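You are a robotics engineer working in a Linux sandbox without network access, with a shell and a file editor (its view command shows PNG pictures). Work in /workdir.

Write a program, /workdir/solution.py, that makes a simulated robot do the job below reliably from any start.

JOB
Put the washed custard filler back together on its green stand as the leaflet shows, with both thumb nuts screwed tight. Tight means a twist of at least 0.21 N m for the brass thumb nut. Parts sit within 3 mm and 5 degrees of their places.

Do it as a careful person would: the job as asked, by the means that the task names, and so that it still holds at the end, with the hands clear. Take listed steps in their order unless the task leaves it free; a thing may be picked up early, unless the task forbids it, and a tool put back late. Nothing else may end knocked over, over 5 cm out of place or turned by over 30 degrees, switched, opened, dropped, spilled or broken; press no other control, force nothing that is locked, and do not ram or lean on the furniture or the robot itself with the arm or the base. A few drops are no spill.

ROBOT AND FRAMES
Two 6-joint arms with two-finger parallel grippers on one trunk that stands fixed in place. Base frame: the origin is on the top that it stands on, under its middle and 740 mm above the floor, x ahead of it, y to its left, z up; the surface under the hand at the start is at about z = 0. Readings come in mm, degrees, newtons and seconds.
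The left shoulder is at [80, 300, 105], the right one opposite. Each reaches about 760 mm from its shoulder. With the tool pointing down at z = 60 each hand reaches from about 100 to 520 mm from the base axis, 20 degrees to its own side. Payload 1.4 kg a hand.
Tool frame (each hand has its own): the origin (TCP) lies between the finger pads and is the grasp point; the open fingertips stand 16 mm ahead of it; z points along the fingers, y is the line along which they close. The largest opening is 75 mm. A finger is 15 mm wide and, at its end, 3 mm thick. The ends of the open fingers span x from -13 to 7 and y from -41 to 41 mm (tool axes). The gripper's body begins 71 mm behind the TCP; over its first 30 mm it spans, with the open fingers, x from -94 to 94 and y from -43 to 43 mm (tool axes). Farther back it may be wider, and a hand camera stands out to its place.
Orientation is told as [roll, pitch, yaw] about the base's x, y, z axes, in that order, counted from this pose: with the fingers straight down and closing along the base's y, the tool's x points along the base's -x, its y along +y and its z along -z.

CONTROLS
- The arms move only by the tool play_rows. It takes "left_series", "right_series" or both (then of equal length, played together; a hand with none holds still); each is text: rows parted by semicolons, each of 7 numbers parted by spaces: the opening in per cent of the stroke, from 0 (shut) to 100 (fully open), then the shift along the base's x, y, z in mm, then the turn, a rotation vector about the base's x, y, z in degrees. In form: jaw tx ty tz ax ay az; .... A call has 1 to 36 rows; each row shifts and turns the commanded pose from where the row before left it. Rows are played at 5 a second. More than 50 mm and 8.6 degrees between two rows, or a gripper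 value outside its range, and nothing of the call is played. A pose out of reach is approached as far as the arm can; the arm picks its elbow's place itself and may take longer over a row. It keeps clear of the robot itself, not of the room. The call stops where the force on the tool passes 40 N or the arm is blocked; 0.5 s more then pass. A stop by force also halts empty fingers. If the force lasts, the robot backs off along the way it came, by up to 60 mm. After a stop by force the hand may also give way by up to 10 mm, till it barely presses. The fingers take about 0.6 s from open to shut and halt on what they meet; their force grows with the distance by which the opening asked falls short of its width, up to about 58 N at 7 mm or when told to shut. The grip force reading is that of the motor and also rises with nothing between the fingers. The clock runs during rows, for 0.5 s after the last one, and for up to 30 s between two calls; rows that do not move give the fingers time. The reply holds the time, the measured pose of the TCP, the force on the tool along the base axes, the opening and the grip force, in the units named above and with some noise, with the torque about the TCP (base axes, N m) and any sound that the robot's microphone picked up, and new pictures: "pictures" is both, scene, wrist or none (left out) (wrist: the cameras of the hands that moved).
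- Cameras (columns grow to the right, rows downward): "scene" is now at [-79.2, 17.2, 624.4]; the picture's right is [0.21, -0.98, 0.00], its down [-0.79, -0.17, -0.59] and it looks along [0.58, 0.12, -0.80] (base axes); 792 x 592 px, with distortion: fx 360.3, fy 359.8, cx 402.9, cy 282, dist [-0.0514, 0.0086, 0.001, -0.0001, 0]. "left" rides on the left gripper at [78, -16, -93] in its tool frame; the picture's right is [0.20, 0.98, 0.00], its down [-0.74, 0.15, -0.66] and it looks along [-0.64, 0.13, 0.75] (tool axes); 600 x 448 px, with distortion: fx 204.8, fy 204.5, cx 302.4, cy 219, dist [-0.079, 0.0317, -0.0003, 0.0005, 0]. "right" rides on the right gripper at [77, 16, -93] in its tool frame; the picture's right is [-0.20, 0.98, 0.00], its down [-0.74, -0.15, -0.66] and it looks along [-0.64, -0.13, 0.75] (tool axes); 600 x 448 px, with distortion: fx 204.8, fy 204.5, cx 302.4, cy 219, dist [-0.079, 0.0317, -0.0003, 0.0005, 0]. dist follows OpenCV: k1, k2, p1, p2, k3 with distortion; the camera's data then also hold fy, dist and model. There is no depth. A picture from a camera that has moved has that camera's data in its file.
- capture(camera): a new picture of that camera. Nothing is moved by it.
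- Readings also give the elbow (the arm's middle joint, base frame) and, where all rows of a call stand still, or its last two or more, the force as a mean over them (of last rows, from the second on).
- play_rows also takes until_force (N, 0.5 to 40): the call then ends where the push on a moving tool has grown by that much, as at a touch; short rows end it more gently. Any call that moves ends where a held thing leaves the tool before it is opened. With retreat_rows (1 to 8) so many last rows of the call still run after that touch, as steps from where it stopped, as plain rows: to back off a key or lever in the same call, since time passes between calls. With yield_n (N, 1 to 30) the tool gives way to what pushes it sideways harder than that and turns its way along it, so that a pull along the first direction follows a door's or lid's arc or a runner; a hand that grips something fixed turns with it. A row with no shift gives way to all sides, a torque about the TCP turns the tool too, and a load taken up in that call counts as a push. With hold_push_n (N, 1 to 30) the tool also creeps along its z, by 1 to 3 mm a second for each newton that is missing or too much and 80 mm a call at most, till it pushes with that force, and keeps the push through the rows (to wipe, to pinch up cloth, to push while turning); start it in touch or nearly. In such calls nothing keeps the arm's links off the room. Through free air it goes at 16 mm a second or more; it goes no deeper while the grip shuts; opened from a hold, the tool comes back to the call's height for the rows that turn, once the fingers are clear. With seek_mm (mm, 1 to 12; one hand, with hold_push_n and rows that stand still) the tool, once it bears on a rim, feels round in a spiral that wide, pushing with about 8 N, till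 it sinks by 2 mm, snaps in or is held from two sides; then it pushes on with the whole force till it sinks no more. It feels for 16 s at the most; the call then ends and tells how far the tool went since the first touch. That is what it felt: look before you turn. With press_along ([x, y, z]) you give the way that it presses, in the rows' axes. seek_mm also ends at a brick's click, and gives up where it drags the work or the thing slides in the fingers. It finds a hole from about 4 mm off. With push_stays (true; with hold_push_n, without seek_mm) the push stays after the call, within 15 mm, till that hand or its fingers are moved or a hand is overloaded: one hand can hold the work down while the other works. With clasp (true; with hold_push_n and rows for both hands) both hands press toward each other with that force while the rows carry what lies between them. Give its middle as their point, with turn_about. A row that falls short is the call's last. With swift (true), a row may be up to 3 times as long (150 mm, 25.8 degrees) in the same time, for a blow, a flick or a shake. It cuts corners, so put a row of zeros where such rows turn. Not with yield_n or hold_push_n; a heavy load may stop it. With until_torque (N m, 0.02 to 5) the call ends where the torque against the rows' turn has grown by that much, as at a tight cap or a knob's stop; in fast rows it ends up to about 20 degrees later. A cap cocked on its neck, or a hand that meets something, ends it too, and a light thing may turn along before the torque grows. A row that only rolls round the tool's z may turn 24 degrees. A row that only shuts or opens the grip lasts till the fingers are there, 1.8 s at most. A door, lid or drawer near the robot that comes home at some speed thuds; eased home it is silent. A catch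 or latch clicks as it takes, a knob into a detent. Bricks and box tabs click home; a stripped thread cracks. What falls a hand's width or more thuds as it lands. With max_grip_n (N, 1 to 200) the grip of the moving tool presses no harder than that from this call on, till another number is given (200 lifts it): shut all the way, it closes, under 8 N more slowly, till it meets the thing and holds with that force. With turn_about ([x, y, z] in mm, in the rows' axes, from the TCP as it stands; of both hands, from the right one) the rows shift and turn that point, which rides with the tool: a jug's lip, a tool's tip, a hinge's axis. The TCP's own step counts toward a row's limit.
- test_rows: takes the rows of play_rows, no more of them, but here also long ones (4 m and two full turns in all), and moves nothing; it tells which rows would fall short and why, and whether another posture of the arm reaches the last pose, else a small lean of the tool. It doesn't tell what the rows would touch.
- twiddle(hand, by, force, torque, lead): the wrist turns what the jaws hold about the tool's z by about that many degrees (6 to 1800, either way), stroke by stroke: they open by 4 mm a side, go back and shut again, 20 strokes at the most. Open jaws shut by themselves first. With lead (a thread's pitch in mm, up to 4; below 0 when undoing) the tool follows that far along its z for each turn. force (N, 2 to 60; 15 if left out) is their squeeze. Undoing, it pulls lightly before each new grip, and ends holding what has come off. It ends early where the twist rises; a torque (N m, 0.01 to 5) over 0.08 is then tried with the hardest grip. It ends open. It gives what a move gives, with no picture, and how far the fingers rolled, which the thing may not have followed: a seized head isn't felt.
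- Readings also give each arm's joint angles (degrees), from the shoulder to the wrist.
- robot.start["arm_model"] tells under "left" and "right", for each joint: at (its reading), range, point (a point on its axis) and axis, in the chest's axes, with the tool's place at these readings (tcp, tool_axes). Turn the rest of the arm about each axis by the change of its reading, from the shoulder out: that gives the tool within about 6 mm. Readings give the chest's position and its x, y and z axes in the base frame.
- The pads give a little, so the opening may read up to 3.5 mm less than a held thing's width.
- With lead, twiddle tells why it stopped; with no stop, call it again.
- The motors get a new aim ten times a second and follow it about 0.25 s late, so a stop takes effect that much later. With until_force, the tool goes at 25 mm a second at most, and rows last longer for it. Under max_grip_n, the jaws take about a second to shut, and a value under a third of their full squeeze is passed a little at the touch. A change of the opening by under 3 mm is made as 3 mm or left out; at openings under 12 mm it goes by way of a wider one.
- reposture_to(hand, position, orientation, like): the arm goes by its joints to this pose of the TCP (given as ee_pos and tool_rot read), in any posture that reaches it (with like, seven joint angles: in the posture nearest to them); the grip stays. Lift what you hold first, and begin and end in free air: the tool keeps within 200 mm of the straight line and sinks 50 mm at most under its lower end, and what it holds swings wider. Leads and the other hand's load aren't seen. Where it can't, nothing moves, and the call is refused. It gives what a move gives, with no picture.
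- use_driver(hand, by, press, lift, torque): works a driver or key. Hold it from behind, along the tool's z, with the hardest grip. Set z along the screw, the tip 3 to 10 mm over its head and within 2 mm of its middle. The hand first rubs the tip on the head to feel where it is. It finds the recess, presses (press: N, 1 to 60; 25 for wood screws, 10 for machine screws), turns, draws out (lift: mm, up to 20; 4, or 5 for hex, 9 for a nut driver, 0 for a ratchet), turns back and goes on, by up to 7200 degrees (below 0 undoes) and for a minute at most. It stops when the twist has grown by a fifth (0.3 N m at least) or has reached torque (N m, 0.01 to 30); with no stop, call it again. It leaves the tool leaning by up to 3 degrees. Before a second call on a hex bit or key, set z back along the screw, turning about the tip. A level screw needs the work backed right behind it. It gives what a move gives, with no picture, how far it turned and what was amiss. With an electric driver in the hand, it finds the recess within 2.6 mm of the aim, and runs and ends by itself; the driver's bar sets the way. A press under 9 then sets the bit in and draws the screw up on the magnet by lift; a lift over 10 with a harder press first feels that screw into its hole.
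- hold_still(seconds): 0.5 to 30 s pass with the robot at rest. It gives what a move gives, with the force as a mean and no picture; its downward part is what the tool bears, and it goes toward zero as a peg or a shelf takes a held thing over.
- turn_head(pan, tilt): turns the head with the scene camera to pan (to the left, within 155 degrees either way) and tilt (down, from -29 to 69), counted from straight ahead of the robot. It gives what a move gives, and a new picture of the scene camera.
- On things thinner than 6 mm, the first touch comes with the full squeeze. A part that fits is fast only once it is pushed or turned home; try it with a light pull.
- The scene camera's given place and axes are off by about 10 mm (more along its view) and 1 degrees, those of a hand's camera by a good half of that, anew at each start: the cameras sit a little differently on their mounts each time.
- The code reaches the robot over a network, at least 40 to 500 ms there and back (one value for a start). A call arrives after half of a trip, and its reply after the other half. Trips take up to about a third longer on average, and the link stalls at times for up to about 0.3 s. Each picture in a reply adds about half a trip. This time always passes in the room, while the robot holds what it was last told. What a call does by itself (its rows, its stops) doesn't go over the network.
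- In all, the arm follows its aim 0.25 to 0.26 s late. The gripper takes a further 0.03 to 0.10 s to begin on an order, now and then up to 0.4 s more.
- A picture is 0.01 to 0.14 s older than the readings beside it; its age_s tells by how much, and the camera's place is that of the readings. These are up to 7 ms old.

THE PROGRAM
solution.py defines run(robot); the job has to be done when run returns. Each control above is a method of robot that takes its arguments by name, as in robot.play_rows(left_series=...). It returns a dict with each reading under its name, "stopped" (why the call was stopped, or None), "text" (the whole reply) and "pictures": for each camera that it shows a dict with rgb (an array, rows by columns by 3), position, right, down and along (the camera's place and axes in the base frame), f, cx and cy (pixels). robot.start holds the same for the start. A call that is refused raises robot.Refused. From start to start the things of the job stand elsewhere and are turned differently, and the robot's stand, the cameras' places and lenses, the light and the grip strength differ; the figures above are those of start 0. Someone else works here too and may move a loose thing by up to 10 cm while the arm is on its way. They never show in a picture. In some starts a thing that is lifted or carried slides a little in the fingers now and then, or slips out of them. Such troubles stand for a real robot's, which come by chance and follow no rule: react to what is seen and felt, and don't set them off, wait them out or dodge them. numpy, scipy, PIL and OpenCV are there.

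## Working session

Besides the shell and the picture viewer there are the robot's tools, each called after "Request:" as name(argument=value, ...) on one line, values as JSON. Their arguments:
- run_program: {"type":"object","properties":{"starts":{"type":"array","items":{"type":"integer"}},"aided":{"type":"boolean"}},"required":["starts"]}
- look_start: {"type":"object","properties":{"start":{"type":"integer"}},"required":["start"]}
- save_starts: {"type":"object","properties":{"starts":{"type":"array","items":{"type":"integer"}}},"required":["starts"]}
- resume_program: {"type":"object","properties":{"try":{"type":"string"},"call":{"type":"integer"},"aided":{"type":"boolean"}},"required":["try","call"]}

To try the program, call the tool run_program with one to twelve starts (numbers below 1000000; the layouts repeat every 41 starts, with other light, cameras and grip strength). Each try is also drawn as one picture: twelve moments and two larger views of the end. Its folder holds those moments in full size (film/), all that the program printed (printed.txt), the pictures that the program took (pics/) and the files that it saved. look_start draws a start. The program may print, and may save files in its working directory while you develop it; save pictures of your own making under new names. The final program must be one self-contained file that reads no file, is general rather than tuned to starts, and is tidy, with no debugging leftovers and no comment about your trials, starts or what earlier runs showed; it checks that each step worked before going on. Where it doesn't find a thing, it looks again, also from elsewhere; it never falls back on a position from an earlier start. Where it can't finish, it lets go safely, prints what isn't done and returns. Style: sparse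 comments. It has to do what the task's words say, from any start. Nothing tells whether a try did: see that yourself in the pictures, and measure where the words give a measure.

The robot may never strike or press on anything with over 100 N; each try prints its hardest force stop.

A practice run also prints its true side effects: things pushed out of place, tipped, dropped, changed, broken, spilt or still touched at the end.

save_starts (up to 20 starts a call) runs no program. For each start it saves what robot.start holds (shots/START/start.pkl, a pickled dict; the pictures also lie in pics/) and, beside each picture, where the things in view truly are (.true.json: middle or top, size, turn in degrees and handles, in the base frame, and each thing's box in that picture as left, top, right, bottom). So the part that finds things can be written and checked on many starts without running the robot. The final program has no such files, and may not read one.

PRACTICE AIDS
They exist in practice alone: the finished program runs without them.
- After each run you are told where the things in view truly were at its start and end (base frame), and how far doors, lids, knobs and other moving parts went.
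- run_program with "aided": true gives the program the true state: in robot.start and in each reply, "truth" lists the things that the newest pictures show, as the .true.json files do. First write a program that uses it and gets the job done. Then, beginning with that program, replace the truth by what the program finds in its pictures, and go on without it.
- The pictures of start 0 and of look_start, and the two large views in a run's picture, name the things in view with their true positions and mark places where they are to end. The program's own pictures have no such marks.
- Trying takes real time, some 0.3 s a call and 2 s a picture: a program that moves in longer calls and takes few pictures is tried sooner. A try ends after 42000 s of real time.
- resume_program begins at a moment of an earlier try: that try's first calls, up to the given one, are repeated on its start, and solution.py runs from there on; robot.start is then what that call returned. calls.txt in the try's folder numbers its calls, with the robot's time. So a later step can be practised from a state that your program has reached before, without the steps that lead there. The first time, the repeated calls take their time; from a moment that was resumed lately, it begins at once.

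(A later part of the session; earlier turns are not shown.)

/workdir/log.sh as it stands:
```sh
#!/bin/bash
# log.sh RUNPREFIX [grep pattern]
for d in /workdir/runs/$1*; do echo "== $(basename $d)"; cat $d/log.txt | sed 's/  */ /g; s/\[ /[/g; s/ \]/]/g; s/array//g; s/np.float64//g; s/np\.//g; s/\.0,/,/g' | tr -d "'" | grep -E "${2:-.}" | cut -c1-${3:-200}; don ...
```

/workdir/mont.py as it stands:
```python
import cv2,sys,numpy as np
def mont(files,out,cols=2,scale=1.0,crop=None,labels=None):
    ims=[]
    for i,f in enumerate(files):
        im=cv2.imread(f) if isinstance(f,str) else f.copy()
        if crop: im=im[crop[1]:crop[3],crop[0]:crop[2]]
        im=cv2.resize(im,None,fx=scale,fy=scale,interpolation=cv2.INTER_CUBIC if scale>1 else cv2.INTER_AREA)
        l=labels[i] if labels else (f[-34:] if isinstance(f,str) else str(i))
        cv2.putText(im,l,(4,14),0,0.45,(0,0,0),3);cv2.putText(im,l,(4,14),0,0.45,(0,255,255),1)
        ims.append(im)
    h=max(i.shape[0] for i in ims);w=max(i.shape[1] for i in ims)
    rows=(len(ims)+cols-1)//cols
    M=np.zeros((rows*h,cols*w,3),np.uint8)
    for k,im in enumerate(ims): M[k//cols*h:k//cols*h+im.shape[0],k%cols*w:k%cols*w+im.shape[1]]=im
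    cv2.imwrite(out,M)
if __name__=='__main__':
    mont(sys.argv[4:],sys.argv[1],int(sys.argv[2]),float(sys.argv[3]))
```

```bash
cd /workdir && ls runs/063_start159/pics | grep png | tr '\n' ' ' | cut -c1-900; ls runs/063_start159/o | tr '\n' ' ' | cut -c1-900; cat src/dev.py | head -120
```

```text
000_left.png 000_right.png 000_scene.png 004_scene.png 005_left.png 007_left.png 008_left.png 010_left.png 012_left.png 016_right.png 018_right.png 020_right.png 022_right.png 024_right.png 027_scene.png 028_left.png 031_left.png 033_left.png 042_left.png 044_left.png 045_left.png 048_left.png 049_left.png 051_left.png 052_left.png 054_left.png 061_left.png 062_left.png 065_left.png 066_left.png 072_left.png 081_left.png 083_left.png 110_left.png 111_left.png 114_left.png 116_left.png 119_scene.png 120_scene.png 121_scene.png 122_right.png 124_right.png 127_scene.png 128_scene.png 129_scene.png 130_right.png 131_right.png 133_right.png 136_left.png 138_left.png 141_scene.png 142_scene.png 143_left.png 144_left.png 146_left.png 153_left.png 159_left.png 165_left.png 167_scene.png 168_scene.png 169_scene.png 170_left.png 171_left.png 172_left.png 175_scene.png 176_scene.png 177_scene.png 1
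000_stand.jpg 001_scan.jpg 001_stand.jpg 002_stand.jpg 003_stand.jpg 004_stand.jpg 005_stand.jpg 006_stand.jpg 007_stand.jpg 008_stand.jpg 009_stand.jpg 010_stand.jpg 011_stand.jpg 012_scan.jpg 012_stand.jpg 013_gasket.jpg 015_gasket.jpg 016_held.jpg 016_stand.jpg 017_held.jpg 017_stand.jpg 018_held.jpg 019_held.jpg 019_stand.jpg 020_held.jpg 020_stand.jpg 021_held.jpg 021_stand.jpg 022_held.jpg 022_stand.jpg 023_held.jpg 023_stand.jpg 024_seat.jpg 024_stand.jpg 025_nozzle.jpg 025_stand.jpg 027_nozzle.jpg 027_stand.jpg 028_held.jpg 028_stand.jpg 029_seat.jpg 029_stand.jpg 031_seat.jpg 031_stand.jpg 032_nozzle.jpg 032_stand.jpg 033_nozzle.jpg 034_scan.jpg 035_scan.jpg 036_scan.jpg 037_scan.jpg 038_nozzle.jpg 039_scan.jpg 040_scan.jpg 041_scan.jpg 042_scan.jpg 043_scan.jpg 044_scan.jpg 044_stand.jpg 045_scan.jpg 045_stand.jpg 046_nozzle.jpg 046_stand.jpg 047_scan.jpg 047_stand.jpg 048_scan


# ---- dev hooks
import pickle, time, os, sys
np.set_printoptions(precision=2, suppress=True, linewidth=190)
REC = []
def draw(view, items, scale=1.5):
    im = cv2.resize(np.uint8(view.image[..., ::-1].clip(0, 255)), None, fx=scale, fy=scale, interpolation=cv2.INTER_CUBIC)
    for shape, M, col in items:
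        for u in (view.project(visible_edges(view, shape, M)[0]) + .5) * scale - .5:
            if 0 <= u[0] < im.shape[1] - 1 and 0 <= u[1] < im.shape[0] - 1: im[int(round(u[1])), int(round(u[0]))] = col
    return im
class Spy:
    def __init__(s, robot, calls=0): s.truth = []; s.r, s.start, s.Refused, s.calls, s.t, s.pics = robot, robot.start, robot.Refused, calls, 0, 0
    def note(s, T):
        s.truth = T
        with open('truth.pkl', 'ab') as f: pickle.dump((s.calls, s.pics, T), f)
    def __getattr__(s, name):
        if name.startswith('_'): raise AttributeError(name)
        def call(**kw):
            if time.time() - T0 > CAP or s.t > SIMCAP: raise RuntimeError('cap')
            r = getattr(s.r, name)(**kw); s.calls += 1; s.t = r.get('time_s', s.t); s.pics += bool(r.get('pictures'))
            if r.get('truth'): s.note(r['truth'])
            if name == 'test_rows': return r
            if r.get('stopped') and 'torque' not in r['stopped'] or any('reach' in k or 'sound' in k or 'heard' in k for k in r): say('!!', name, r.get('stopped'), {k: str(v)[:100] for k, v in r.items() if 'reach' in k or 'sound' in k or 'heard' in k})
            return r
        return call
SPY = None; T0 = time.time(); CAP = 1500; SIMCAP = 1e9
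import builtins, re, traceback
def say(*a):
    with open('log.txt', 'a') as f: builtins.print('[%d %.0fs p%d]' % (SPY.calls, SPY.t, SPY.pics), *a, file=f)
    if ECHO: builtins.print(*a)
ECHO = False
palm = lambda side: PALM
def print(*a):
    if isinstance(a[-1], (ArithmeticError, LookupError, ValueError)): say(traceback.format_exc())
    say('>>', *a); REC.append('%d %s' % (SPY.calls, ' '.join(map(str, a))[:70]))
def shape_key(shape):
    for k in ('STAND', 'PEDESTAL', 'RAILS', 'LEAFLET', 'LINKS[0]', 'LINKS[1]', 'LINKS[2]', 'PALM', 'camera(1)', 'camera(-1)', *('SHAPES["%s"]' % k for k in SHAPES)):
        if eval(k) is shape: return k
    return 'fingers(%d)' % round(2 * (shape.high[1] - 27))
def keep(tag, view, **more):
    d = dict(tag=tag, image=np.uint8(view.image.clip(0, 255).round()), raw=view.raw, pose=view.pose, focal=view.focal, middle=view.middle, lens=view.lens, call=SPY.calls, truth=SPY.truth, bodies=[(shape_key(s), M) for s, M in view.bodies], **more)
    d.pop('image'); os.makedirs('v', exist_ok=True); pickle.dump(d, open('v/%03d_%s.pkl' % (view.n, tag), 'wb'))
def snap(tag, view, items):
    os.makedirs('o', exist_ok=True); cv2.imwrite('o/%03d_%s.jpg' % (view.n, tag), draw(view, items), [1, 93])
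_vi = View.__init__
def vi(s, picture, *a): _vi(s, picture, *a); s.raw = np.asarray(picture['rgb']); s.n = SPY.pics if SPY else 0
View.__init__ = vi
_g = World.gauge
def g(s, view):
    before = inverse(view.eye(s.calibration.x)) @ s.calibration.stand(); ok = _g(s, view); M = s.calibration.stand()
    Q = np.array(quality([view], s.reference, M)); jump = offset(view.pose @ before, M)
    if Q[2] < .18 and not ok: return ok
    if VERBOSE or not ok or length(jump[:3]) > 2.5 and getattr(s, 'ready', 0) and not view.blurred: say('gauge', ok, Q, 'jump', jump, 'stand', M[:2, 3], round(heading(M[:3, 0]), 2))
    snap('stand', view, [(s.reference, M, (0, 255, 255))]); view.maps.clear(); return ok
World.gauge = g
_r = World.refine
def r(s, view, part, sigma):
    before = part.pose; ok = _r(s, view, part, sigma)
    if sigma != 6 and (VERBOSE or not ok): say('refine', part.kind, ok, np.array(quality([view], part.shape, part.pose)), 'at', part.pose[:3, 3], 'lean %.1f' % lean(part.pose), 'jump', offset(part.pose, before))
    if sigma != 6: snap(part.kind, view, [(part.shape, part.pose, (0, 255, 255))]); keep(part.kind, view, M=part.pose)
    return ok
World.refine = r
_s = Arm.settle
def st(s, M, *a, **k):
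    n = SPY.calls; ok = _s(s, M, *a, **k)
    if VERBOSE: say('settle', SPY.calls - n, offset(s.tool(), M))
    return ok
Arm.settle = st
_w = World.weigh
def wg(s, view, arm):
    g0 = arm.grip; ok = _w(s, view, arm); M = view.pose @ inverse(s.calibration.mount(arm.side)) @ arm.grip; F = inverse(s.calibration.stand()) @ M
    if VERBOSE or not ok: say('weigh', arm.held.kind, ok, np.array(quality([view], arm.held.shape, M)), 'jump', offset(arm.grip, g0), 'foot', F[:3, 3], 'up', np.degrees(F[:2, 2]))
    snap('held', view, [(arm.held.shape, M, (0, 255, 255))]); keep('held_' + arm.held.kind, view, M=M, tool=M @ inverse(arm.grip), opening=arm.opening, side=arm.side); return ok
World.weigh = wg
_se = World.seated
def se(s, view, part, seat, proud):
    r = _se(s, view, part, seat, proud); M = s.calibration.stand() @ (seat if r is None else r)
    say('   q', part.kind, r is not None, np.array(quality([view], part.shape, M)))
    snap('seat', view, [(part.shape, M, (0, 255, 255))]); keep('seat_' + part.kind, view, M=M, S=s.calibration.stand(), seat=seat); return r
World.seated = se
_p = Arm.play
def pl(s, aims=(), still=0, **k):
    ok = _p(s, aims, still, **k)
    with open('plays.pkl', 'ab') as f: pickle.dump(dict(call=SPY.calls, side=s.side, aim=s.aim, q=s.q, force=s.force, moment=s.moment, foot=inverse(s.calibration.stand()) @ s.tool() @ (s.grip if s.held else pose(PAD)), held=s.held and s.held.kind, ok=ok, still=still), f)
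    if VERBOSE and (s.held or 'max_grip_n' in k):
        F = inverse(s.calibration.stand()) @ s.tool() @ s.grip if s.held else s.tool()
        say('   play', s.name[0], 'foot' if s.held else 'tool', F[:3, 3], np.degrees(F[:2, 2]).round(1), 'yaw %.1f' % heading(F[:3, 0]), 'pull', s.pull().round(1), 'F', s.force, 'op', s.opening, s.reply[s.name + '_grasp_force'])
    return ok
Arm.play = pl
_pm = plan_move
def plan_move(world, part, places, rise, arms=None, skip=()):
    t = time.process_time(); r = _pm(world, part, places, rise, arms, skip)
    if VERBOSE and arms: say('plan', part.kind, part.pose[:2, 3].round(), 'cost %.0f' % r[0], '' if r[1] is None else (r[1].name, r[1].solve(r[2]).round(), holdinfo(part, r[2])), '%.1fs' % (time.process_time() - t))
    return r
def holdinfo(part, T):
    H = inverse(part.pose) @ T; t = np.degrees(np.arctan2(-H[2, 0], -H[2, 2]))
    return '%.0f' % t + ('/%.0f' % apply(H, PAD)[1] if part.kind in STRIPS else '') + 'f' * bool(abs(H[2, 1]) > .7)
VERBOSE = True
def inventory(w): say('parts', [(p.kind, *p.pose[:3, 3].round().astype(int).tolist(), round(float(p.match), 1)) for p in w.parts], 'missing', w.missing(), list(w.fixtures))
def checkpoint(job, tag):
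    w = job.world
    d = dict(clamped=job.clamped, calls=SPY.calls, pics=SPY.pics, cal=job.calibration.__dict__, has=w.has_stand, bound=w.bound, start=job.robot.start,
             parts=[{k: (v.name if k == 'arm' and v else v) for k, v in p.__dict__.items() if k != 'shape'} for p in w.parts], fixtures={k: v[1] for k, v in w.fixtures.items()},
             arms=[{k: v for k, v in a.__dict__.items() if k not in ('robot', 'calibration', 'held', 'reply')} for a in job.arms])
    pickle.dump(d, open('ck_%s.pkl' % tag, 'wb')); say('checkpoint', tag)
def restore(robot, path):
    global SPY
    d = pickle.load(open(path, 'rb')); SPY = Spy(robot, d['calls']); SPY.pics = d['pics']; SPY.start = d['start']; job = Job(SPY); w = job.world
    job.calibration.__dict__.update(d['cal']); w.has_stand, w.bound = d['has'], d['bound']; w.fixtures = {k: (dict(rails=RAILS, leaflet=LEAFLET)[k], M) for k, M in d['fixtures'].items()}
    for a, e in zip(job.arms, d['arms']): a.sent = forward(a.side, e['aim']); a.__dict__.update(e); a.reply = {}
    for e in d['parts']:
        p = Part(e['kind'], e['pose']); p.__dict__.update(e); w.parts.append(p)
        if p.arm: p.arm = [a for a in job.arms if a.name == p.arm][0]; p.arm.held = p
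    job.clamped = d.get('clamped', False); w.ready = 1
    return job
def fresh(robot):
    global SPY
    SPY = Spy(robot); return Job(SPY)
```

```bash
cd /workdir && R=runs/063_start159/o; python mont.py /tmp/m.png 2 0.75 $R/032_nozzle.jpg $R/033_nozzle.jpg $R/035_scan.jpg $R/050_nozzle.jpg; sed -n 120,194p src/dev.py | cut -c1-260
```

```text
    SPY = Spy(robot); return Job(SPY)
def truths(job, name='', zmin=-99):
    T = {(t['name'].split()[-1], *[round(v, 1) for v in t['centre']], round(t['tilt'])) for a in job.arms for t in a.reply.get('truth', []) if name in t['name'] and t['centre'][2] > zmin}
    return sorted(T)
def logged(cls, name, show=lambda a, r: r):
    f = getattr(cls, name)
    def w(*a, **k):
        r = f(*a, **k); say(name, show(a, r)); return r
    setattr(cls, name, w)
logged(Job, 'on_seat', lambda a, r: (a[2].kind, float(a[3][1, 3]), r if r is None else round(float(r), 1)))
logged(Job, 'push'); logged(Screwer, 'run_down', lambda a, r: (r, a[0].arm.name, a[0].sweep, a[0].tilt, a[0].nut.seat[2, 3].round(2))); logged(Screwer, 'tighten', lambda a, r: round(r))
logged(Job, 'pick', lambda a, r: (a[1].kind, r.name, a[1].origin[:3, 3].round().tolist(), holdinfo(Part(a[1].kind, r.grip), pose()) + 'C' * a[1].cornered))
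logged(Job, 'put_down')
logged(Job, 'enter', lambda a, r: (a[1].held.kind, r is not None and offset(r, a[2])[[0, 1, 5]].round(1))); logged(Job, 'lower', lambda a, r: a[0].foot(a[1])[:3, 3].round(1))
_fo = Arm.follow
def fo(s, path, *a, **k):
    u = s.unsure; ok = _fo(s, path, *a, **k)
    with open('follow.pkl', 'ab') as f: pickle.dump(dict(call=SPY.calls, side=s.side, miss=offset(s.tool(), s.reach(path[-1])), dq=s.angles() - path[-1], q=s.q, pull=s.pull(), n=len(path), held=s.held and s.held.kind, ok=ok, unsure=u, room=s.room(path[-1])), f
    return ok
Arm.follow = fo
_ad = World.adopt
def ad(s, part):
    if getattr(s, 'ready', 0): say('adopt', part.kind, part.middle().round(), 'lean %.0f match %.2f' % (lean(part.pose), part.match))
    _ad(s, part)
World.adopt = ad
_sc = World.scan
def sc(s, view):
    m = s.missing(); t = time.process_time(); _sc(s, view)
    if m:
        say('scan', 'head' if view.blurred else 'hand', m, '->', s.missing(), '%.1fs' % (time.process_time() - t))
        snap('scan', s.prepare(view, s.parts), [(p.shape, p.pose, (0, 0, 255) if p.doubted else (0, 255, 255)) for p in s.parts]); keep('scan', view, blurred=view.blurred)
    view.maps.clear()
World.scan = sc
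_su = Worker.survey
def su(s):
    if not getattr(s.world, 'ready', 0): _su(s); inventory(s.world); checkpoint(s, 'ready'); s.world.ready = 1
Worker.survey = su
_fi = Job.fill
ONLY = None
def fi(s, kind):
    if ONLY and kind not in ONLY: return
    if s.free(kind) or kind == 'nut' and not s.clamped: _fi(s, kind); checkpoint(s, kind)
    if kind == UNTIL: raise Trouble('until')
Job.fill = fi
UNTIL = None
_run, _Job = run, Job
def whole(job):
    global Job
    Job = lambda robot: job
    try: _run(SPY)
    except Exception: say(traceback.format_exc()); REC.append(traceback.format_exc()[-120:])
    builtins.print(' | '.join(REC)[-500:], 'cpu %.0f wall %.0f rss %d' % (time.process_time(), time.time() - T0, __import__('resource').getrusage(0).ru_maxrss / 1000))
logged(Worker, 'back_off'); logged(World, 'doubt', lambda a, r: (a[1].kind, a[1].middle().round().tolist(), sys._getframe(2).f_code.co_name))
logged(Job, 'relay', lambda a, r: (a[1].kind, r, a[1].middle().round().tolist(), round(lean(a[1].pose))))
# practice drops: DROPS = {kind: share of the way to the stand}
DROPS = {}
_ar = Job.arrive
def ar(s, arm, seat):
    kind = arm.held.kind
    if kind in DROPS:
        share = DROPS.pop(kind); q = arm.solve(s.aimed(arm, seat, max(FITS[kind].entry + 14, 124)))
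        try: path = arm.swing(Planner(s.world, arm).route(q))
        except Trouble: return _ar(s, arm, seat)
        path = path[:max(int(share * len(path)), 1)]; s.move(arm, path); say('DROP', kind, apply(arm.tool() @ arm.grip, arm.held.shape.centre).round())
        arm.set_jaw(FITS[kind].width + 14); raise Lost('dropped')
    return _ar(s, arm, seat)
Job.arrive = ar
def practice(job, chance=.7):
    g = np.random.default_rng(int(job.robot.start['pictures']['scene']['rgb'].sum()) + SEED)
    for kind in STEPS:
        if g.random() < chance * (.5 if kind in ('gasket', 'plate') else 1): DROPS[kind] = g.uniform(.1, .85)
    job.clamped = True
SEED = 0
START = int((re.findall(r'start(\d+)', os.getcwd()) or [0])[0])
logged(Job, 'examine', lambda a, r: (a[1].kind, a[1].middle().round().tolist(), round(lean(a[1].pose)), round(float(a[1].match), 1))); logged(Job, 'tug'); logged(Job, 'let_go')
```

View /tmp/m.png

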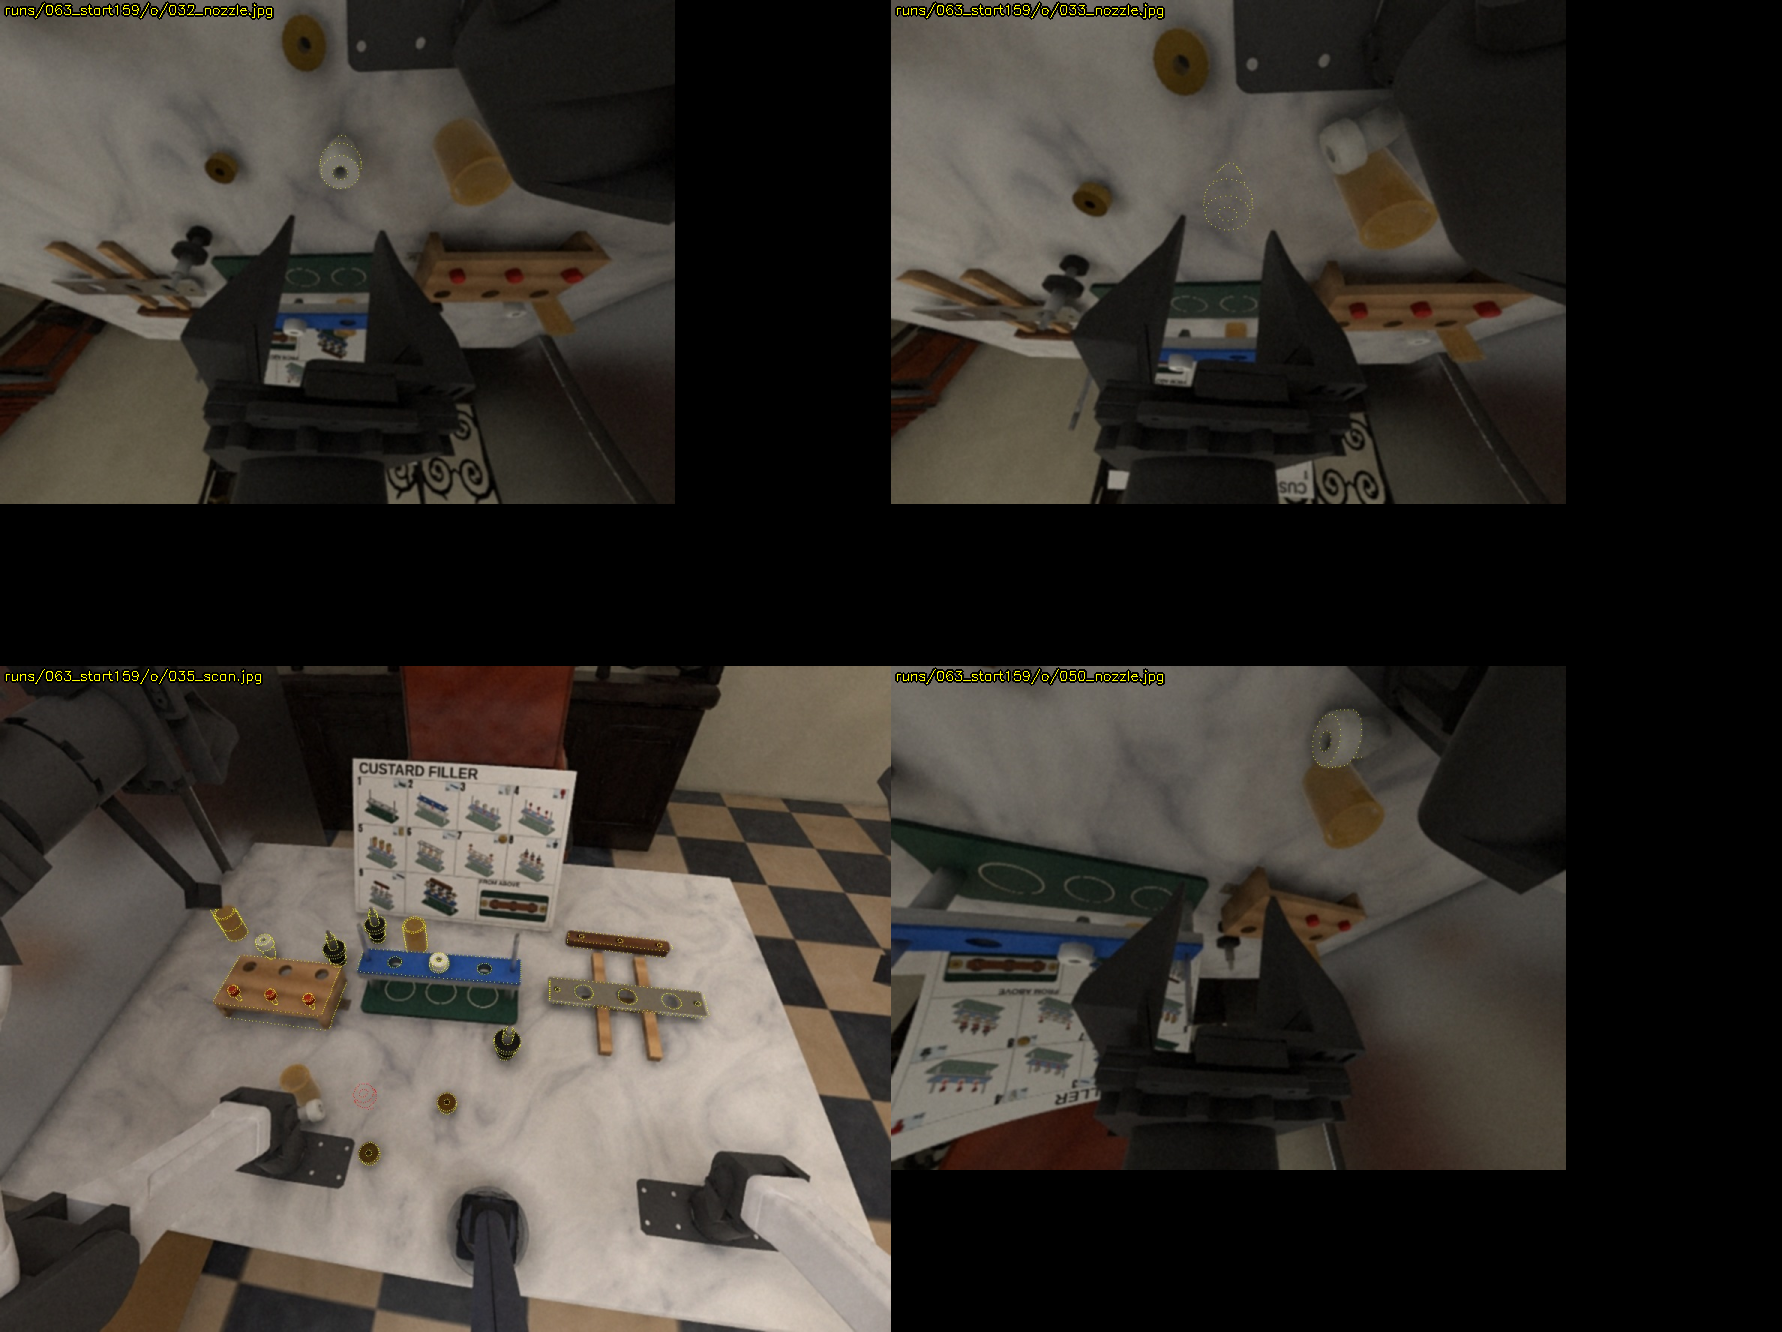

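```bash
cd /workdir && cat off.py; cat t7.py; cat dry.py; cat sim.py; grep parts runs/063_start159/log.txt | head -1
```

```text
"""offline: job = at('033_start0','barrel')"""
import os,sys,subprocess
os.chdir('/workdir')
import glob
src=''.join(open(p).read() for p in sorted(glob.glob('/workdir/src/p*.py')))+open('/workdir/src/dev.py').read()
exec(compile(src,'offsrc','exec'))
print=builtins.print
from mont import mont
class Dummy:
    Refused=Exception; start=None
    def test_rows(s,**k): return dict(text="")
def at(run,tag):
    os.makedirs('/tmp/off',exist_ok=True); os.chdir('/tmp/off')
    return restore(Dummy(),'/workdir/runs/%s/ck_%s.pkl'%(run,tag))
def lv(f):
    d=pickle.load(open(f,'rb'))
    v=View(dict(f=d['focal'][0],fy=d['focal'][1],cx=d['middle'][0],cy=d['middle'][1],dist=d['lens'],rgb=d['raw']),d['pose'],[(eval(k),M) for k,M in d.get('bodies',[])]);v.d=d;v.blurred=d.get('blurred',False);return v
"""t7.py seed n [full]: can dropped parts be planned?"""
from why import *
import off
KS=[k for k in STEPS for _ in STEPS[k]]+['bar','bar']
def case(seed):
    g=np.random.default_rng(seed);s=int(g.integers(41));job=world(s);w=job.world;kind=KS[g.integers(len(KS))]
    for k in STEPS:
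        P=[p for p in w.parts if p.kind==k]
        if k==kind:
            if not P: return None
            P=[P[i] for i in g.permutation(len(P))];n=g.integers(len(P));p=P[n];P=P[:n]
        for o,y in zip(P,g.permutation(STEPS[k])): o.seat,o.home=pose([0,y,FITS[k].seat if k!='nut' else CLAMPED]),True
        if k==kind: break
    w.bodies();S=job.calibration.stand();sh=SHAPES[kind];rails=w.fixtures['rails'][1][:2,3];wall=rails[1]+260+625
    O=Obstacles([*w.bodies([p]),(MAST,pose()),(WALL,pose([300,wall,0]))])
    for _ in range(50):
        X=p.middle()[:2]+g.uniform(.05,.9)*(S[:2,3]-p.middle()[:2])+g.normal(0,25,2)
        tilt=g.choice({'bar':(0,0,90),'nut':(0,90,180),'valve':(84,84,84,180),'piston':(0,80,80,112),'barrel':(0,90,90),'nozzle':(78,78,78,180)}.get(kind,[0]))
        M=pose([*X,0],about(2,g.uniform(0,360) if kind not in STRIPS else heading(p.pose[:3,0])+g.normal(0,30)))@lying(kind,tilt)
        if O.gap([(sh,M)],5,False)>0: break
    else: return None
    way=np.cross(M[:3,2],UP) if 30<tilt<150 and kind not in STRIPS else about(2,g.uniform(0,360))[0];way*=g.choice([-1,1])/length(way)
    for _ in range(int(g.exponential(100 if kind in('nut','barrel') and tilt==90 else 40)/2)):
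        N=shifted(M,2*way)
        if O.gap([(sh,N)],5,False)<0 or N[0,3]<-50:
            M=shifted(M,-way*g.choice([0,0,2,6]));break
        M=N
    p.pose=M;w.keep_bound();return s,job,p
def verdict(job,p,full):
    w=job.world;kind=p.kind
    goals=[job.goal(kind,y) for y in job.free(kind)]
    if any(plan_move(w,p,*goal).arm for goal in goals): return 'D'
    goal=goals[0]
    if movable(w,p):
        if not full: return 'M'
        for n,stops in enumerate(rests(w,p)):
            if plan_move(w,p,stops,40).arm and onward(w,p,stops,*goal): return 'R'
        return 'open' if any(plan_move(w,p,st,40).arm for st in rests(w,p)) else 'NOREST'
    p.cornered=True
    if movable(w,p): return 'C' if not full or any(plan_move(w,p,st,40).arm for st in rests(w,p)) else 'CNOREST'
    p.cornered=False
    if plan_tug(w,p): return 'T'
    p.cornered=True
    o=None
    for o in neighbours(w,p):
        w.parts.remove(o);ok=movable(w,p);w.parts.append(o)
        if ok: return 'H'
    G=[]
    for arm in job.arms:
        pl=Planner(w,arm,[p],PARK);pl.skip=[p]
        G+=[names(pl,arm,arm.solve(T),gape(p,T,SNUG)) for c,tools in grasps(p) for T in tools[::2] if arm.room(arm.solve(T))>2]
    return 'STUCK %.0f %s %s %s'%(*max(G or [(0,'','')]),o and o.kind)
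if __name__=='__main__':
    from collections import Counter
    C=Counter();t=time.time()
    seeds=range(int(sys.argv[1]),int(sys.argv[1])+int(sys.argv[2])) if ',' not in sys.argv[1] else eval(sys.argv[1])
    for seed in seeds:
        c=case(seed)
        if not c: continue
        s,job,p=c;r=verdict(job,p,len(sys.argv)>3);C[r.split()[0]]+=1
        if len(r)>1: print(seed,'L%d'%s,p.kind,p.middle().round().astype(int),'lean %.0f'%lean(p.pose),'rel',apply(inverse(job.calibration.stand()),p.middle())[:2].round().astype(int),r,flush=True)
    print(dict(C),'%.0fs'%(time.time()-t))
"""dry.py starts...: kinematic dry run with stubbed vision (env C = calibration seed)"""
import os,sys,glob
os.chdir('/workdir')
exec(open('/workdir/off.py').read().replace("print=builtins.print","pr=builtins.print"))
exec(open('/workdir/sim.py').read().replace('from off import *','').replace('import off','').replace('off.VERBOSE=False;',''))
VERBOSE=False
OUT=[]
def say(*a): pass
def print(*a): OUT.append('!'+' '.join(map(str,a))[:60])
def snap(*a,**k): pass
keep=checkpoint=snap
CALS=pickle.load(open('/workdir/cals.pkl','rb'))
def stub():
    Arm.SAG=Arm.SAG*0;Arm.FRICTION=Arm.FRICTION*0;Arm.bend=lambda s,q,push=0:np.zeros(6);Arm.lag=lambda s,q:(np.zeros(6),np.zeros(6))
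    def play(s,aims=(),still=0,jaw=None,picture=False,**o):
        SPY.calls+=1
        if jaw is not None: s.jaw=jaw
        if s.jaw: s.opening=s.jaw
        elif not s.held:
            P=apply(s.tool(),PAD);JOB.world.bodies();p=min((p for p in JOB.world.parts if p.kind in FITS),key=lambda p:p.shape.gap(apply(inverse(p.pose),P[None]))[0]+.01*length(p.middle()-P)+3*p.home*(p.kind!='nut'))
            s.opening=width(p.kind,inverse(s.tool())@p.pose)-1.5
        A=np.array([s.aim,*aims])
        if not np.isfinite(A).all(): raise Trouble('a move is out of reach')
        s.aim=s.q=A[-1].clip(Q_MIN,Q_MAX);s.sent=forward(s.side,s.q);s.reply=dict(stopped=None);s.moment=np.array([0,0,.6*TIGHT])
        return True
    Arm.play=play
    Worker.look=lambda s,arm:None;Job.sight=lambda *a:None;World.review=World.scan=lambda *a:None
    Job.on_seat=lambda s,arm,part,seat:5. if part.kind=='nozzle' and seat[1,3]==0 and not part.__dict__.setdefault('n',[]) and not part.n.append(1) else 0.
    Job.examine=lambda s,p:setattr(p,'seen_from',200)
    Worker.seek=lambda s,enough,most=None:enough()
    _t=Screwer.tighten
    def t(s):
        global TIGHT
        TIGHT=1
        try: return _t(s)
        finally: TIGHT=0
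    Screwer.tighten=t
    def rd(s,lowest):
        s.grip(25);P=s.arc(0,s.sweep,12);s.arm.play(P);st=s.arm.stretched(np.array([s.at(a) for a in range(0,s.sweep+1,10)])).any()
        if s.sweep<120 or st: OUT.append('screw:%s%d%s q%.0f'%(s.arm.name[0].upper(),s.sweep,'S'*int(st),P[:,2].min()))
        s.nut.seat=pose([0,s.nut.seat[1,3],CLAMPED])
    Screwer.run_down=rd
    _e=Job.enter
    def e(s,arm,seat):
        r=_e(s,arm,seat);k=arm.held.kind;st=bool(arm.stretched(arm.tool()));q=arm.angles();h=holdinfo(Part(k,arm.grip),pose())
        if st or k in STRIPS and (q[2]<62 or h[:2]=='53') or ALL and k in STRIPS: OUT.append('%s:%s%s q%.0f(%s)'%(k[:3],arm.name[0].upper(),'S'*st,q[2],h))
        return r
    Job.enter=e
    _r=Job.reach_for
    def r(s,arm,part,g):
        h=_r(s,arm,part,g)
        if arm.stretched(arm.tool()): OUT.append('pickS-'+part.kind[:3])
        return h
    Job.reach_for=r
    _p=Job.put_down
    def p(s,arm,c):
        part=arm.held;_p(s,arm,c);OUT.append('%s>%s%s'%(part.kind[:3],arm.name[0],part.pose[:3,3].round().astype(int).tolist()))
    Job.put_down=p
TIGHT=0;ALL=int(os.environ.get('ALL',0))
def make(s,c):
    global JOB
    JOB=job=world(s);w=job.world;g=np.random.default_rng(1000*c+s)
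    if c:
        x=CALS[g.integers(len(CALS))][:60].copy()*g.choice([-1,1])
        for side in (1,-1):
            for k in (0,4): b=job.calibration.block(side,k);job.calibration.x[b]=x[b]
    for a in job.arms: a.q=PARK-job.calibration.error(a.side,0);a.aim=a.q.copy();a.sent=forward(a.side,a.q);a.reply=dict(stopped=None)
    w.ready=1;return job
_stubbed=[]
def dry(s,c):
    job=make(s,c);w=job.world
    if not _stubbed: _stubbed.append(stub())
    OUT.clear();t=time.time()
    try:
        for kind in STEPS:
            for y in STEPS[kind][:KINDS[kind][0]-w.count(kind)]:
                p=Part(kind,pose());p.seat=pose([0,y,FITS[kind].seat]);p.home=True;w.parts.append(p)
            if ONLY_ and kind not in ONLY_:
                for p,y in zip([p for p in w.parts if p.kind==kind and not p.home],job.free(kind)): p.seat=pose([0,y,FITS[kind].seat if kind!='nut' else CLAMPED]);p.home=True
                continue
            job.fill(kind)
        job.withdraw()
    except Trouble as e: OUT.append('FAIL '+kind)
    o=[]
    for x in OUT:
        if o and o[-1][0]==x: o[-1][1]+=1
        else: o.append([x,1])
    pr(s,'c%d'%c,' '.join(x+('*%d'%n if n>1 else '') for x,n in o)[:400].replace(', ',','),'%.0fs'%(time.time()-t),flush=True)
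ONLY_=os.environ.get('ONLY','').split()
R.Refused=type('Refused',(Exception,),{})
if __name__=='__main__':
    for s in map(int,sys.argv[1:]):
        for c in map(int,os.environ.get('C','1').split()): dry(s,c)
"""offline worlds from the saved starts"""
from off import *
from tab import things
import off
class R:
    Refused=Exception
    def test_rows(s,**k): return dict(text="")
def truth_pose(t):
    kind=t['name'].split()[-1];c=np.array(t['centre'],float);sh=SHAPES[kind]
    if kind in STRIPS:
        Rm=about(2,t['yaw']+90)
        if t['tilt']>30: Rm=Rm@about(1,t['tilt'])
    else: Rm=about(2,t['yaw'])@about(1,t['tilt'])
    return kind,pose(c-Rm@sh.centre,Rm)
def world(s,cache={}):
    r=R();r.start=pickle.load(open('/workdir/shots/%d/start.pkl'%s,'rb'));os.makedirs('/tmp/off',exist_ok=True);os.chdir('/tmp/off')
    job=fresh(r);off.VERBOSE=False;w=job.world;T=things(s) if os.chdir('/workdir') is None else 0;os.chdir('/tmp/off')
    st=[t for t in T if 'stand' in t['name']][0]
    job.calibration.origin=pose([*st['centre'][:2],0],about(2,st['yaw']+90));w.has_stand=True
    job.calibration.P[66:72,66:72]=np.eye(6)*1e-4
    view=w.scene_view(r.start['pictures']['scene']);w.gauge(view)
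    for t in T:
        if t['name'].split()[-1] in FITS: w.parts.append(Part(*truth_pose(t)))
    pl=[p for p in w.parts if p.kind=='plate'][0];d=np.round((pl.pose[:2,3]-[345,-260])/50)*50
    w.fixtures['rails']=RAILS,pose([345+d[0],-260+d[1],0]);w.parts.append(Part('rack',pose([275+d[0],350+d[1],0])))
    f='/workdir/shots/%d/extra.pkl'%s
    if not os.path.exists(f):
        w.find_leaflet(view);n=len(w.parts)
        for k in w.missing(): w.discover(view,k)
        pickle.dump((w.fixtures.get('leaflet',(0,None))[1],[(p.kind,p.pose) for p in w.parts[n:]]),open(f,'wb'));w.parts=w.parts[:n]
    L,more=pickle.load(open(f,'rb'))
    if L is not None: w.fixtures['leaflet']=LEAFLET,L
    w.parts+=[Part(*m) for m in more];w.keep_bound()
    for a in job.arms: a.q=PARK.copy();a.aim=PARK.copy()
    job.view=view
    return job
[16 90s p12] parts [('gasket', 302, -214, 18, 1.5), ('plate', 393, -215, 16, 1.4), ('rack', 324, 395, -1, 1.5), ('bar', 530, -216, 0, 1.8), ('valve', 293, 326, 25, 2.4), ('valve', 293, 465, 24, 1.9), ('valve', 293, 395, 25, 2.2), ('piston', 266, -12, -2, 1.5), ('piston', 494, 265, -1, 1.0), ('piston', 422, 326, -1, 1.2), ('barrel', 480, 181, -1, 1.4), ('barrel', 470, 568, 0, 1.4), ('barrel', 496, 595, 1, 1.1), ('nut', 162, 70, 0, 1.3), ('nut', 73, 168, -1, 1.3), ('nozzle', 146, 188, 2, 1.7), ('nozzle', 245, 423, 1, 1.8), ('nozzle', 416, 465, 0, 1.6)] missing [] ['leaflet', 'rails']
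```

```bash
cd /workdir && grep -n -A4 -E "^(PEDESTAL|LINKS|MAST|PALM|FINGER|WALL|PAD)" src/p2_shapes.py src/p1_geo.py | cut -d- -f3- | cut -c1-170 | head -50; cat why.py; grep -n -A8 "^def camera\|^def fingers" src/p2_shapes.py | cut -c1-150; grep -n "Q_M\|PAD" src/p1_geo.py | head
```

```text
10, 8.3), 3), (-11, (-26, 8.3), 7), (-55, (-68, 8), 27), (-72, (-90, 8), 27)]
src/p2_shapes.py:158:PAD = np.array([0., 0., 9.])
MOUNTS = {1: pose([76.5, -16.4, -94.4], turn([-34.36, -27.94, 74.7])),
          -1: pose([77.9, 15.8, -94.0], turn([-29.5, -36.23, 96.82]))}



43, 43), (-90, -66)),
                    np.vstack([ring(30, z)[::3, :3] for z in (-90, -190)]) - [44, 0, 0]], step=10)
36, 36), (-30, 230)), box((-42, 42), (-48, 48), (190, 305))], step=22),
         Shape(hulls=[box((-35, 75), (-45, 45), (-35, 98)), box((60, 275), (-32, 32), (28, 92))], step=22),
         Shape(hulls=[box((-36, 36), (-36, 36), (-105, 30))], step=16)]
102, 102), (0, 12))])
25, 25), [0]), box((-130, -60), (-30, 30), [560])])])
RAILS = Shape(hulls=[box((-125, 100), (y - 10, y + 10), (0, 16)) for y in (-38, 38)], colour='beech', edges=[
    line([-125, y, 16], [100, y, 16]) for y in (-48, -28, 28, 48)] + [
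    line([x, y - 9, 16], [x, y + 9, 16], 3) for x in (-125, 100) for y in (-38, 38)])
LEAFLET = Shape(


DOT = Shape(hulls=[box((-1, 1), (-1, 1), (-1, 1))])
from sim import *
def names(pl,arm,q,op):
    B=pl.world.obstacles(arm,pl.skip,PARK,-3);parts=arm.bodies(q,op);parts[0]=(parts[0][0],shifted(parts[0][1],7*UP));R=[]
    for n,b in zip('fingers palm camera upper fore wrist'.split(),parts):
        R.append((apply(b[1],b[0].corners)[:,2].min(),n,'floor'))
        for o in B:
            if n=='upper' and o[0] is PEDESTAL: continue
            R.append((Obstacles([o]).gap([b],30,False),n,'WALL' if o[0] is WALL else 'MAST' if o[0] is MAST else shape_key(o[0])))
        if n not in('upper','fore'): R.append((Obstacles([(*parts[3],-9)]).gap([b],30,False),n,'upper'))
    return min(R)
if __name__=='__main__':
  for a in sys.argv[1:]:
    s,kind=a.split(':');job=world(int(s));w=job.world
    for p in [p for p in w.parts if p.kind==kind]:
        if min(plan_move(w,p,*job.goal(kind,y))[0] for y in STEPS[kind])<np.inf: continue
        print(a,p.middle().round(),'lean %.0f'%lean(p.pose),'near',[(o.kind,*o.middle()[:2].round().astype(int).tolist()) for o in w.parts if o is not p and length(o.middle()-p.middle())<150])
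        for arm in job.arms:
            pl=Planner(w,arm,[p],PARK);pl.skip=[p];L=[]
            for cost,tools in grasps(p):
                for T in tools:
                    q=arm.solve(T)
                    if arm.room(q)>0: g=names(pl,arm,q,width(kind,inverse(T)@p.pose)+18);L.append((round(g[0]),g[1],g[2],holdinfo(p,T),round(float(arm.room(q))),round(float(arm.room(arm.solve(shifted(T,40*UP))))),q.round().astype(int).tolist()))
            if L: print('  ',arm.name,len(L));[print('     ',l) for l in sorted(L)[::-1][:4]]
164:def fingers(opening):
165-    sections = [[box(xs, (s * opening / 2, s * (opening / 2 + thick)), [z]) for z, xs, thick in FINGER]
166-                for s in (-1, 1)]
167-    return Shape(hulls=[np.vstack(part) for f in sections for part in (f[:3], f[2:])], step=7)
168-
169-
170-@lru_cache(maxsize=None)
171:def camera(side):
172-    body = apply(MOUNTS[side], box((-15, 15), (-15, 15), (-28, 2)))
173-    return Shape(hulls=[body, np.vstack([body[0::2] / 2 + body.mean(0) / 2, box([-16], (-8, 8), (-150, -100))])])
174-
175-
176-def gripper_edges(side, opening):
177-    shift = np.outer(GRIPPER_EDGES[:, 0], [0, opening / 2, 0])
178-    ends = [(GRIPPER_EDGES[:, k:k + 3] + shift) * [1, -side, 1] for k in (1, 4)]
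179-    return Shape(hulls=[np.vstack(ends)], edges=[line(a, b, 2.5) for a, b in zip(*ends)], clear=True)
89:Q_MIN = np.array([-144., -84., 22., -84., 6., -114.7])
90:Q_MAX = np.array([169., 114., 171., 84.8, 174., 114.7])
```

```bash
cd /workdir && ./log.sh 063_start132 '>>|!!|adopt|doubt|relay|tug|pick|back_off|checkpoint|examine' 150 | head -42; ./log.sh 063_start133 '>>|!!|adopt|doubt|relay|tug|back_off|checkpoint|examine|tighten|run_down' 130
```

```text
== 063_start132
[16 84s p12] checkpoint ready
[24 117s p14] pick (gasket, right, [255, -363, 17.0], 24/-65)
[41 170s p22] checkpoint gasket
[49 192s p24] pick (nozzle, right, [492, -73, 1.0], 17)
[60 221s p28] !! play_rows None {right hand out of reach, approached as far as the arm can: "row 1 (row 1: the arm would meet the robots body; short b
[60 221s p28] >> the right hand has met something
[63 224s p28] back_off True
[68 236s p31] !! play_rows None {right hand out of reach, approached as far as the arm can: "row 1 (row 1: the arm would meet the robots body; short b
[68 236s p31] >> the right arm was stopped: it fell short
[71 238s p31] back_off True
[79 266s p33] pick (nozzle, left, [159, 378, 1.0], -12)
[91 308s p38] !! play_rows None {right hand out of reach, approached as far as the arm can: "row 6 (row 6: the arm would meet the robots body; short b
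[91 308s p38] >> the right hand has met something
[94 310s p38] back_off True
[98 320s p40] !! play_rows None {right hand out of reach, approached as far as the arm can: "row 2 (row 2: the arm would meet the robots body; short b
[98 320s p40] >> the right arm was stopped: it fell short
[101 322s p40] back_off True
[103 331s p40] >> no free way for the left arm
[108 349s p43] !! play_rows None {left hand out of reach, approached as far as the arm can: "row 3 (row 3: the arm would meet the robots body; short b
[108 349s p43] >> the left arm was stopped: it fell short
[111 351s p43] back_off True
[116 363s p46] !! play_rows None {left hand out of reach, approached as far as the arm can: "row 3 (row 3: the arm would meet the robots body; short b
[116 363s p46] >> the left arm was stopped: it fell short
[119 365s p46] back_off True
[123 375s p49] >> the nozzle cannot be taken as planned
[202 399s p50] >> the nozzle cannot be taken as planned
[207 414s p52] !! play_rows None {left hand out of reach, approached as far as the arm can: "row 4 (row 4: the arm would meet the robots body; short b
[207 414s p52] >> the left arm was stopped: it fell short
[210 416s p52] back_off True
[214 430s p54] !! play_rows None {left hand out of reach, approached as far as the arm can: "row 3 (row 3: the arm would meet the robots body; short b
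[214 430s p54] >> the left arm was stopped: it fell short
[217 432s p54] back_off True
[221 448s p56] !! play_rows None {left hand out of reach, approached as far as the arm can: "row 4 (row 4: the arm would meet the robots body; short b
[221 448s p56] >> the left arm was stopped: it fell short
[224 450s p56] back_off True
[229 468s p58] !! play_rows None {left hand out of reach, approached as far as the arm can: "row 2 (row 2: the arm would meet the robots body; short b
[229 468s p58] >> the left arm was stopped: it fell short
[232 470s p58] back_off True
[235 490s p59] >> no free way for the right arm
[238 503s p59] >> no free way for the left arm
[244 523s p62] !! play_rows None {right hand out of reach, approached as far as the arm can: "row 4 (row 4: the arm would meet the robots body; short 
== 063_start133
[17 114s p13] checkpoint ready
[43 202s p26] checkpoint gasket
[98 356s p40] checkpoint nozzle
[140 479s p52] checkpoint valve
[169 574s p61] doubt (barrel, [435, 480, 20.0], reject)
[169 574s p61] >> the barrel is not where it was
[174 596s p64] adopt barrel [558. 660. 28.] lean 1 match 1.65
[175 616s p65] examine (barrel, [552, 660, 34.0], 1, 1.7)
[194 676s p69] checkpoint barrel
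[213 740s p78] checkpoint plate
[276 817s p83] >> the nut cannot be taken as planned
[637 1011s p86] tug None
[710 1246s p93] run_down (False_, left, int64(120), 24, (152.48))
[772 1446s p95] run_down (True, left, int64(120), 24, (152.02))
[836 1544s p98] tighten 201
[862 1591s p101] tighten 57
[876 1619s p104] tighten 11
[878 1623s p105] checkpoint nut
[949 1809s p119] checkpoint piston
 if s.free(kind) or kind == nut and not s.clamped: _fi(s, kind); checkpoint(s, kind)
 if self.relay(part, lambda stops: onward(world, part, stops, places, rise)):
 File "solution.py", line 2158, in relay
```

```bash
cd /workdir && ./log.sh 063_start145 '.' 150 | tail -22; ./log.sh 063_start136 '>>|!!|adopt|doubt|relay|tug|back_off|checkpoint|examine' 110;  ./log.sh 063_start139 '>>|!!|adopt|doubt|relay|tug|back_off|checkpoint|examine' 110
```

```text
 File "solution.py", line 2387, in mount
 self.press(piston, piston.seat)
 ~~~~~~~~~~^^^^^^^^^^^^^^^^^^^^^
 File "solution.py", line 2317, in press
 self.push(arm, shifted(home, -8 * UP), 24)
 ~~~~~~~~~^^^^^^^^^^^^^^^^^^^^^^^^^^^^^^^^^
 File "solution.py", line 2627, in w
 r = f(*a, **k); say(name, show(a, r)); return r
 File "solution.py", line 2290, in push
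 if not arm.play(arm.aims(path, [force - 2, force - 1, force]), 1):
 ~~~~~~~~^^^^^^^^^^^^^^^^^^^^^^^^^^^^^^^^^^^^^^^^^^^^^^^^^^
 File "solution.py", line 2585, in pl
 ok = _p(s, aims, still, **k)
 File "solution.py", line 821, in play
 self.read(self.robot.play_rows(**{self.name + _series: ;.join(series)}, **options,
 ~~~~~~~~~~~~~~~~~~~~^^^^^^^^^^^^^^^^^^^^^^^^^^^^^^^^^^^^^^^^^^^^^^^^^^^^^^^^
 pictures=wrist if picture and not rows else none))
 ^^^^^^^^^^^^^^^^^^^^^^^^^^^^^^^^^^^^^^^^^^^^^^^^^^^^^
 File "solution.py", line 2521, in call
 if time.time() - T0 > CAP or s.t > SIMCAP: raise RuntimeError(cap)
 ^^^^^^^^^^^^^^^^^^^^^^^^^
RuntimeError: cap
== 063_start136
[36 195s p28] checkpoint ready
[60 285s p38] checkpoint gasket
[119 454s p52] checkpoint nozzle
[163 584s p64] checkpoint valve
[210 722s p76] checkpoint barrel
[236 814s p88] checkpoint plate
[288 1009s p112] relay (bar, True, [258, -311, 25.0], 0)
[290 1018s p113] adopt nut [493. -82. 8.] lean 0 match 1.15
[513 1613s p129] checkpoint nut
[588 1817s p143] checkpoint piston
 if s.free(kind) or kind == nut and not s.clamped: _fi(s, kind); checkpoint(s, kind)
== 063_start139
[16 95s p12] checkpoint ready
[45 195s p26] checkpoint gasket
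[105 354s p41] checkpoint nozzle
[148 477s p53] checkpoint valve
[181 575s p63] doubt (barrel, [547, 393, 32.0], reject)
[181 575s p63] >> the barrel is not where it was
[183 578s p64] adopt barrel [640. 420. 32.] lean 1 match 1.46
[184 581s p65] examine (barrel, [638, 421, 32.0], 0, 1.4)
[206 648s p70] checkpoint barrel
[224 698s p74] relay (plate, True, [311, -123, 19.0], 0)
[255 795s p92] checkpoint plate
[543 1485s p119] checkpoint nut
 if s.free(kind) or kind == nut and not s.clamped: _fi(s, kind); checkpoint(s, kind)
```

```bash
cd /workdir && ./log.sh 063_start145 '^\[' 150 | grep -v " q " | tail -24; ./log.sh 063_start132 '>>|adopt|doubt|relay|tug|pick|checkpoint|examine' 110 | sed -n 20,32p;  ./log.sh 063_start136 '^\[' 150 | grep -v " q " | tail -6; ./log.sh 063_start133 '^\[' 150 | grep -v " q " | tail -4;
```

```text
[465 1369s p109] checkpoint nut
[474 1396s p111] pick (piston, left, [487, 465, -0.0], 24)
[478 1411s p112] enter (piston, ([0.2, -0. , 0.]))
[482 1417s p112] push True
[485 1424s p113] on_seat (piston, 0, -1.0)
[494 1451s p116] pick (piston, left, [492, 228, -2.0], 24)
[503 1481s p118] enter (piston, ([0.5, 0.2, 0.]))
[511 1494s p118] push True
[514 1500s p119] on_seat (piston, -76, -0.4)
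[521 1524s p121] pick (piston, left, [278, 293, -2.0], 24)
[524 1537s p122] enter (piston, ([-0.1, 0.2, 0.]))
[532 1550s p122] push True
[535 1556s p123] on_seat (piston, 76, -0.2)
[535 1556s p123] checkpoint piston
[541 1580s p126] gauge True [0.75 0.07 0.73] jump [-5.25 -0.29 -7.59 -0.33 -0.11 0.09] stand [378.74 196.03] 1.99
[541 1580s p126] >> a straight move is out of reach
[553 1615s p129] pick (bar, right, [509, -150, 6.0], 128/46f)
[554 1621s p130] gauge True [0.87 0.85 0.24] jump [6.06 -0.61 -0.34 -0.27 -0.1 0.29] stand [373.35 195.74] 1.74
[577 1694s p144] enter (bar, ([0.4, -0. , -0.1]))
[581 1701s p144] push False
[592 1734s p147] put_down None
[605 1768s p148] push False
[619 1797s p150] push False
[628 1817s p152] Traceback (most recent call last):
[235 490s p59] >> no free way for the right arm
[238 503s p59] >> no free way for the left arm
[244 523s p62] >> the right hand has met something
[249 534s p63] >> no free way for the right arm
[250 538s p63] >> no free way for the right arm
[261 562s p65] pick (nozzle, right, [28, 166, 2.0], 17)
[294 624s p69] checkpoint nozzle
[302 647s p71] pick (valve, left, [246, 179, 25.0], 17)
[317 687s p75] pick (valve, left, [246, 319, 24.0], 10)
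[331 723s p79] pick (valve, left, [245, 249, 24.0], 24)
[337 743s p81] checkpoint valve
[347 775s p83] pick (barrel, right, [211, 127, -0.0], 17)
[361 810s p87] pick (barrel, right, [110, -88, -0.0], 10)
[585 1810s p142] push True
[588 1817s p143] on_seat (piston, 76, 0.0)
[588 1817s p143] checkpoint piston
[598 1851s p145] pick (bar, right, [254, -312, 16.0], 28/-1)
[604 1876s p149] enter (bar, ([-0.3, 0.2, 0.]))
[606 1880s p149] Traceback (most recent call last):
[949 1809s p119] on_seat (piston, -76, -0.8)
[949 1809s p119] checkpoint piston
[980 1846s p122] pick (bar, right, [106, 96, -0.0], -0/0)
[986 1864s p123] Traceback (most recent call last):
```

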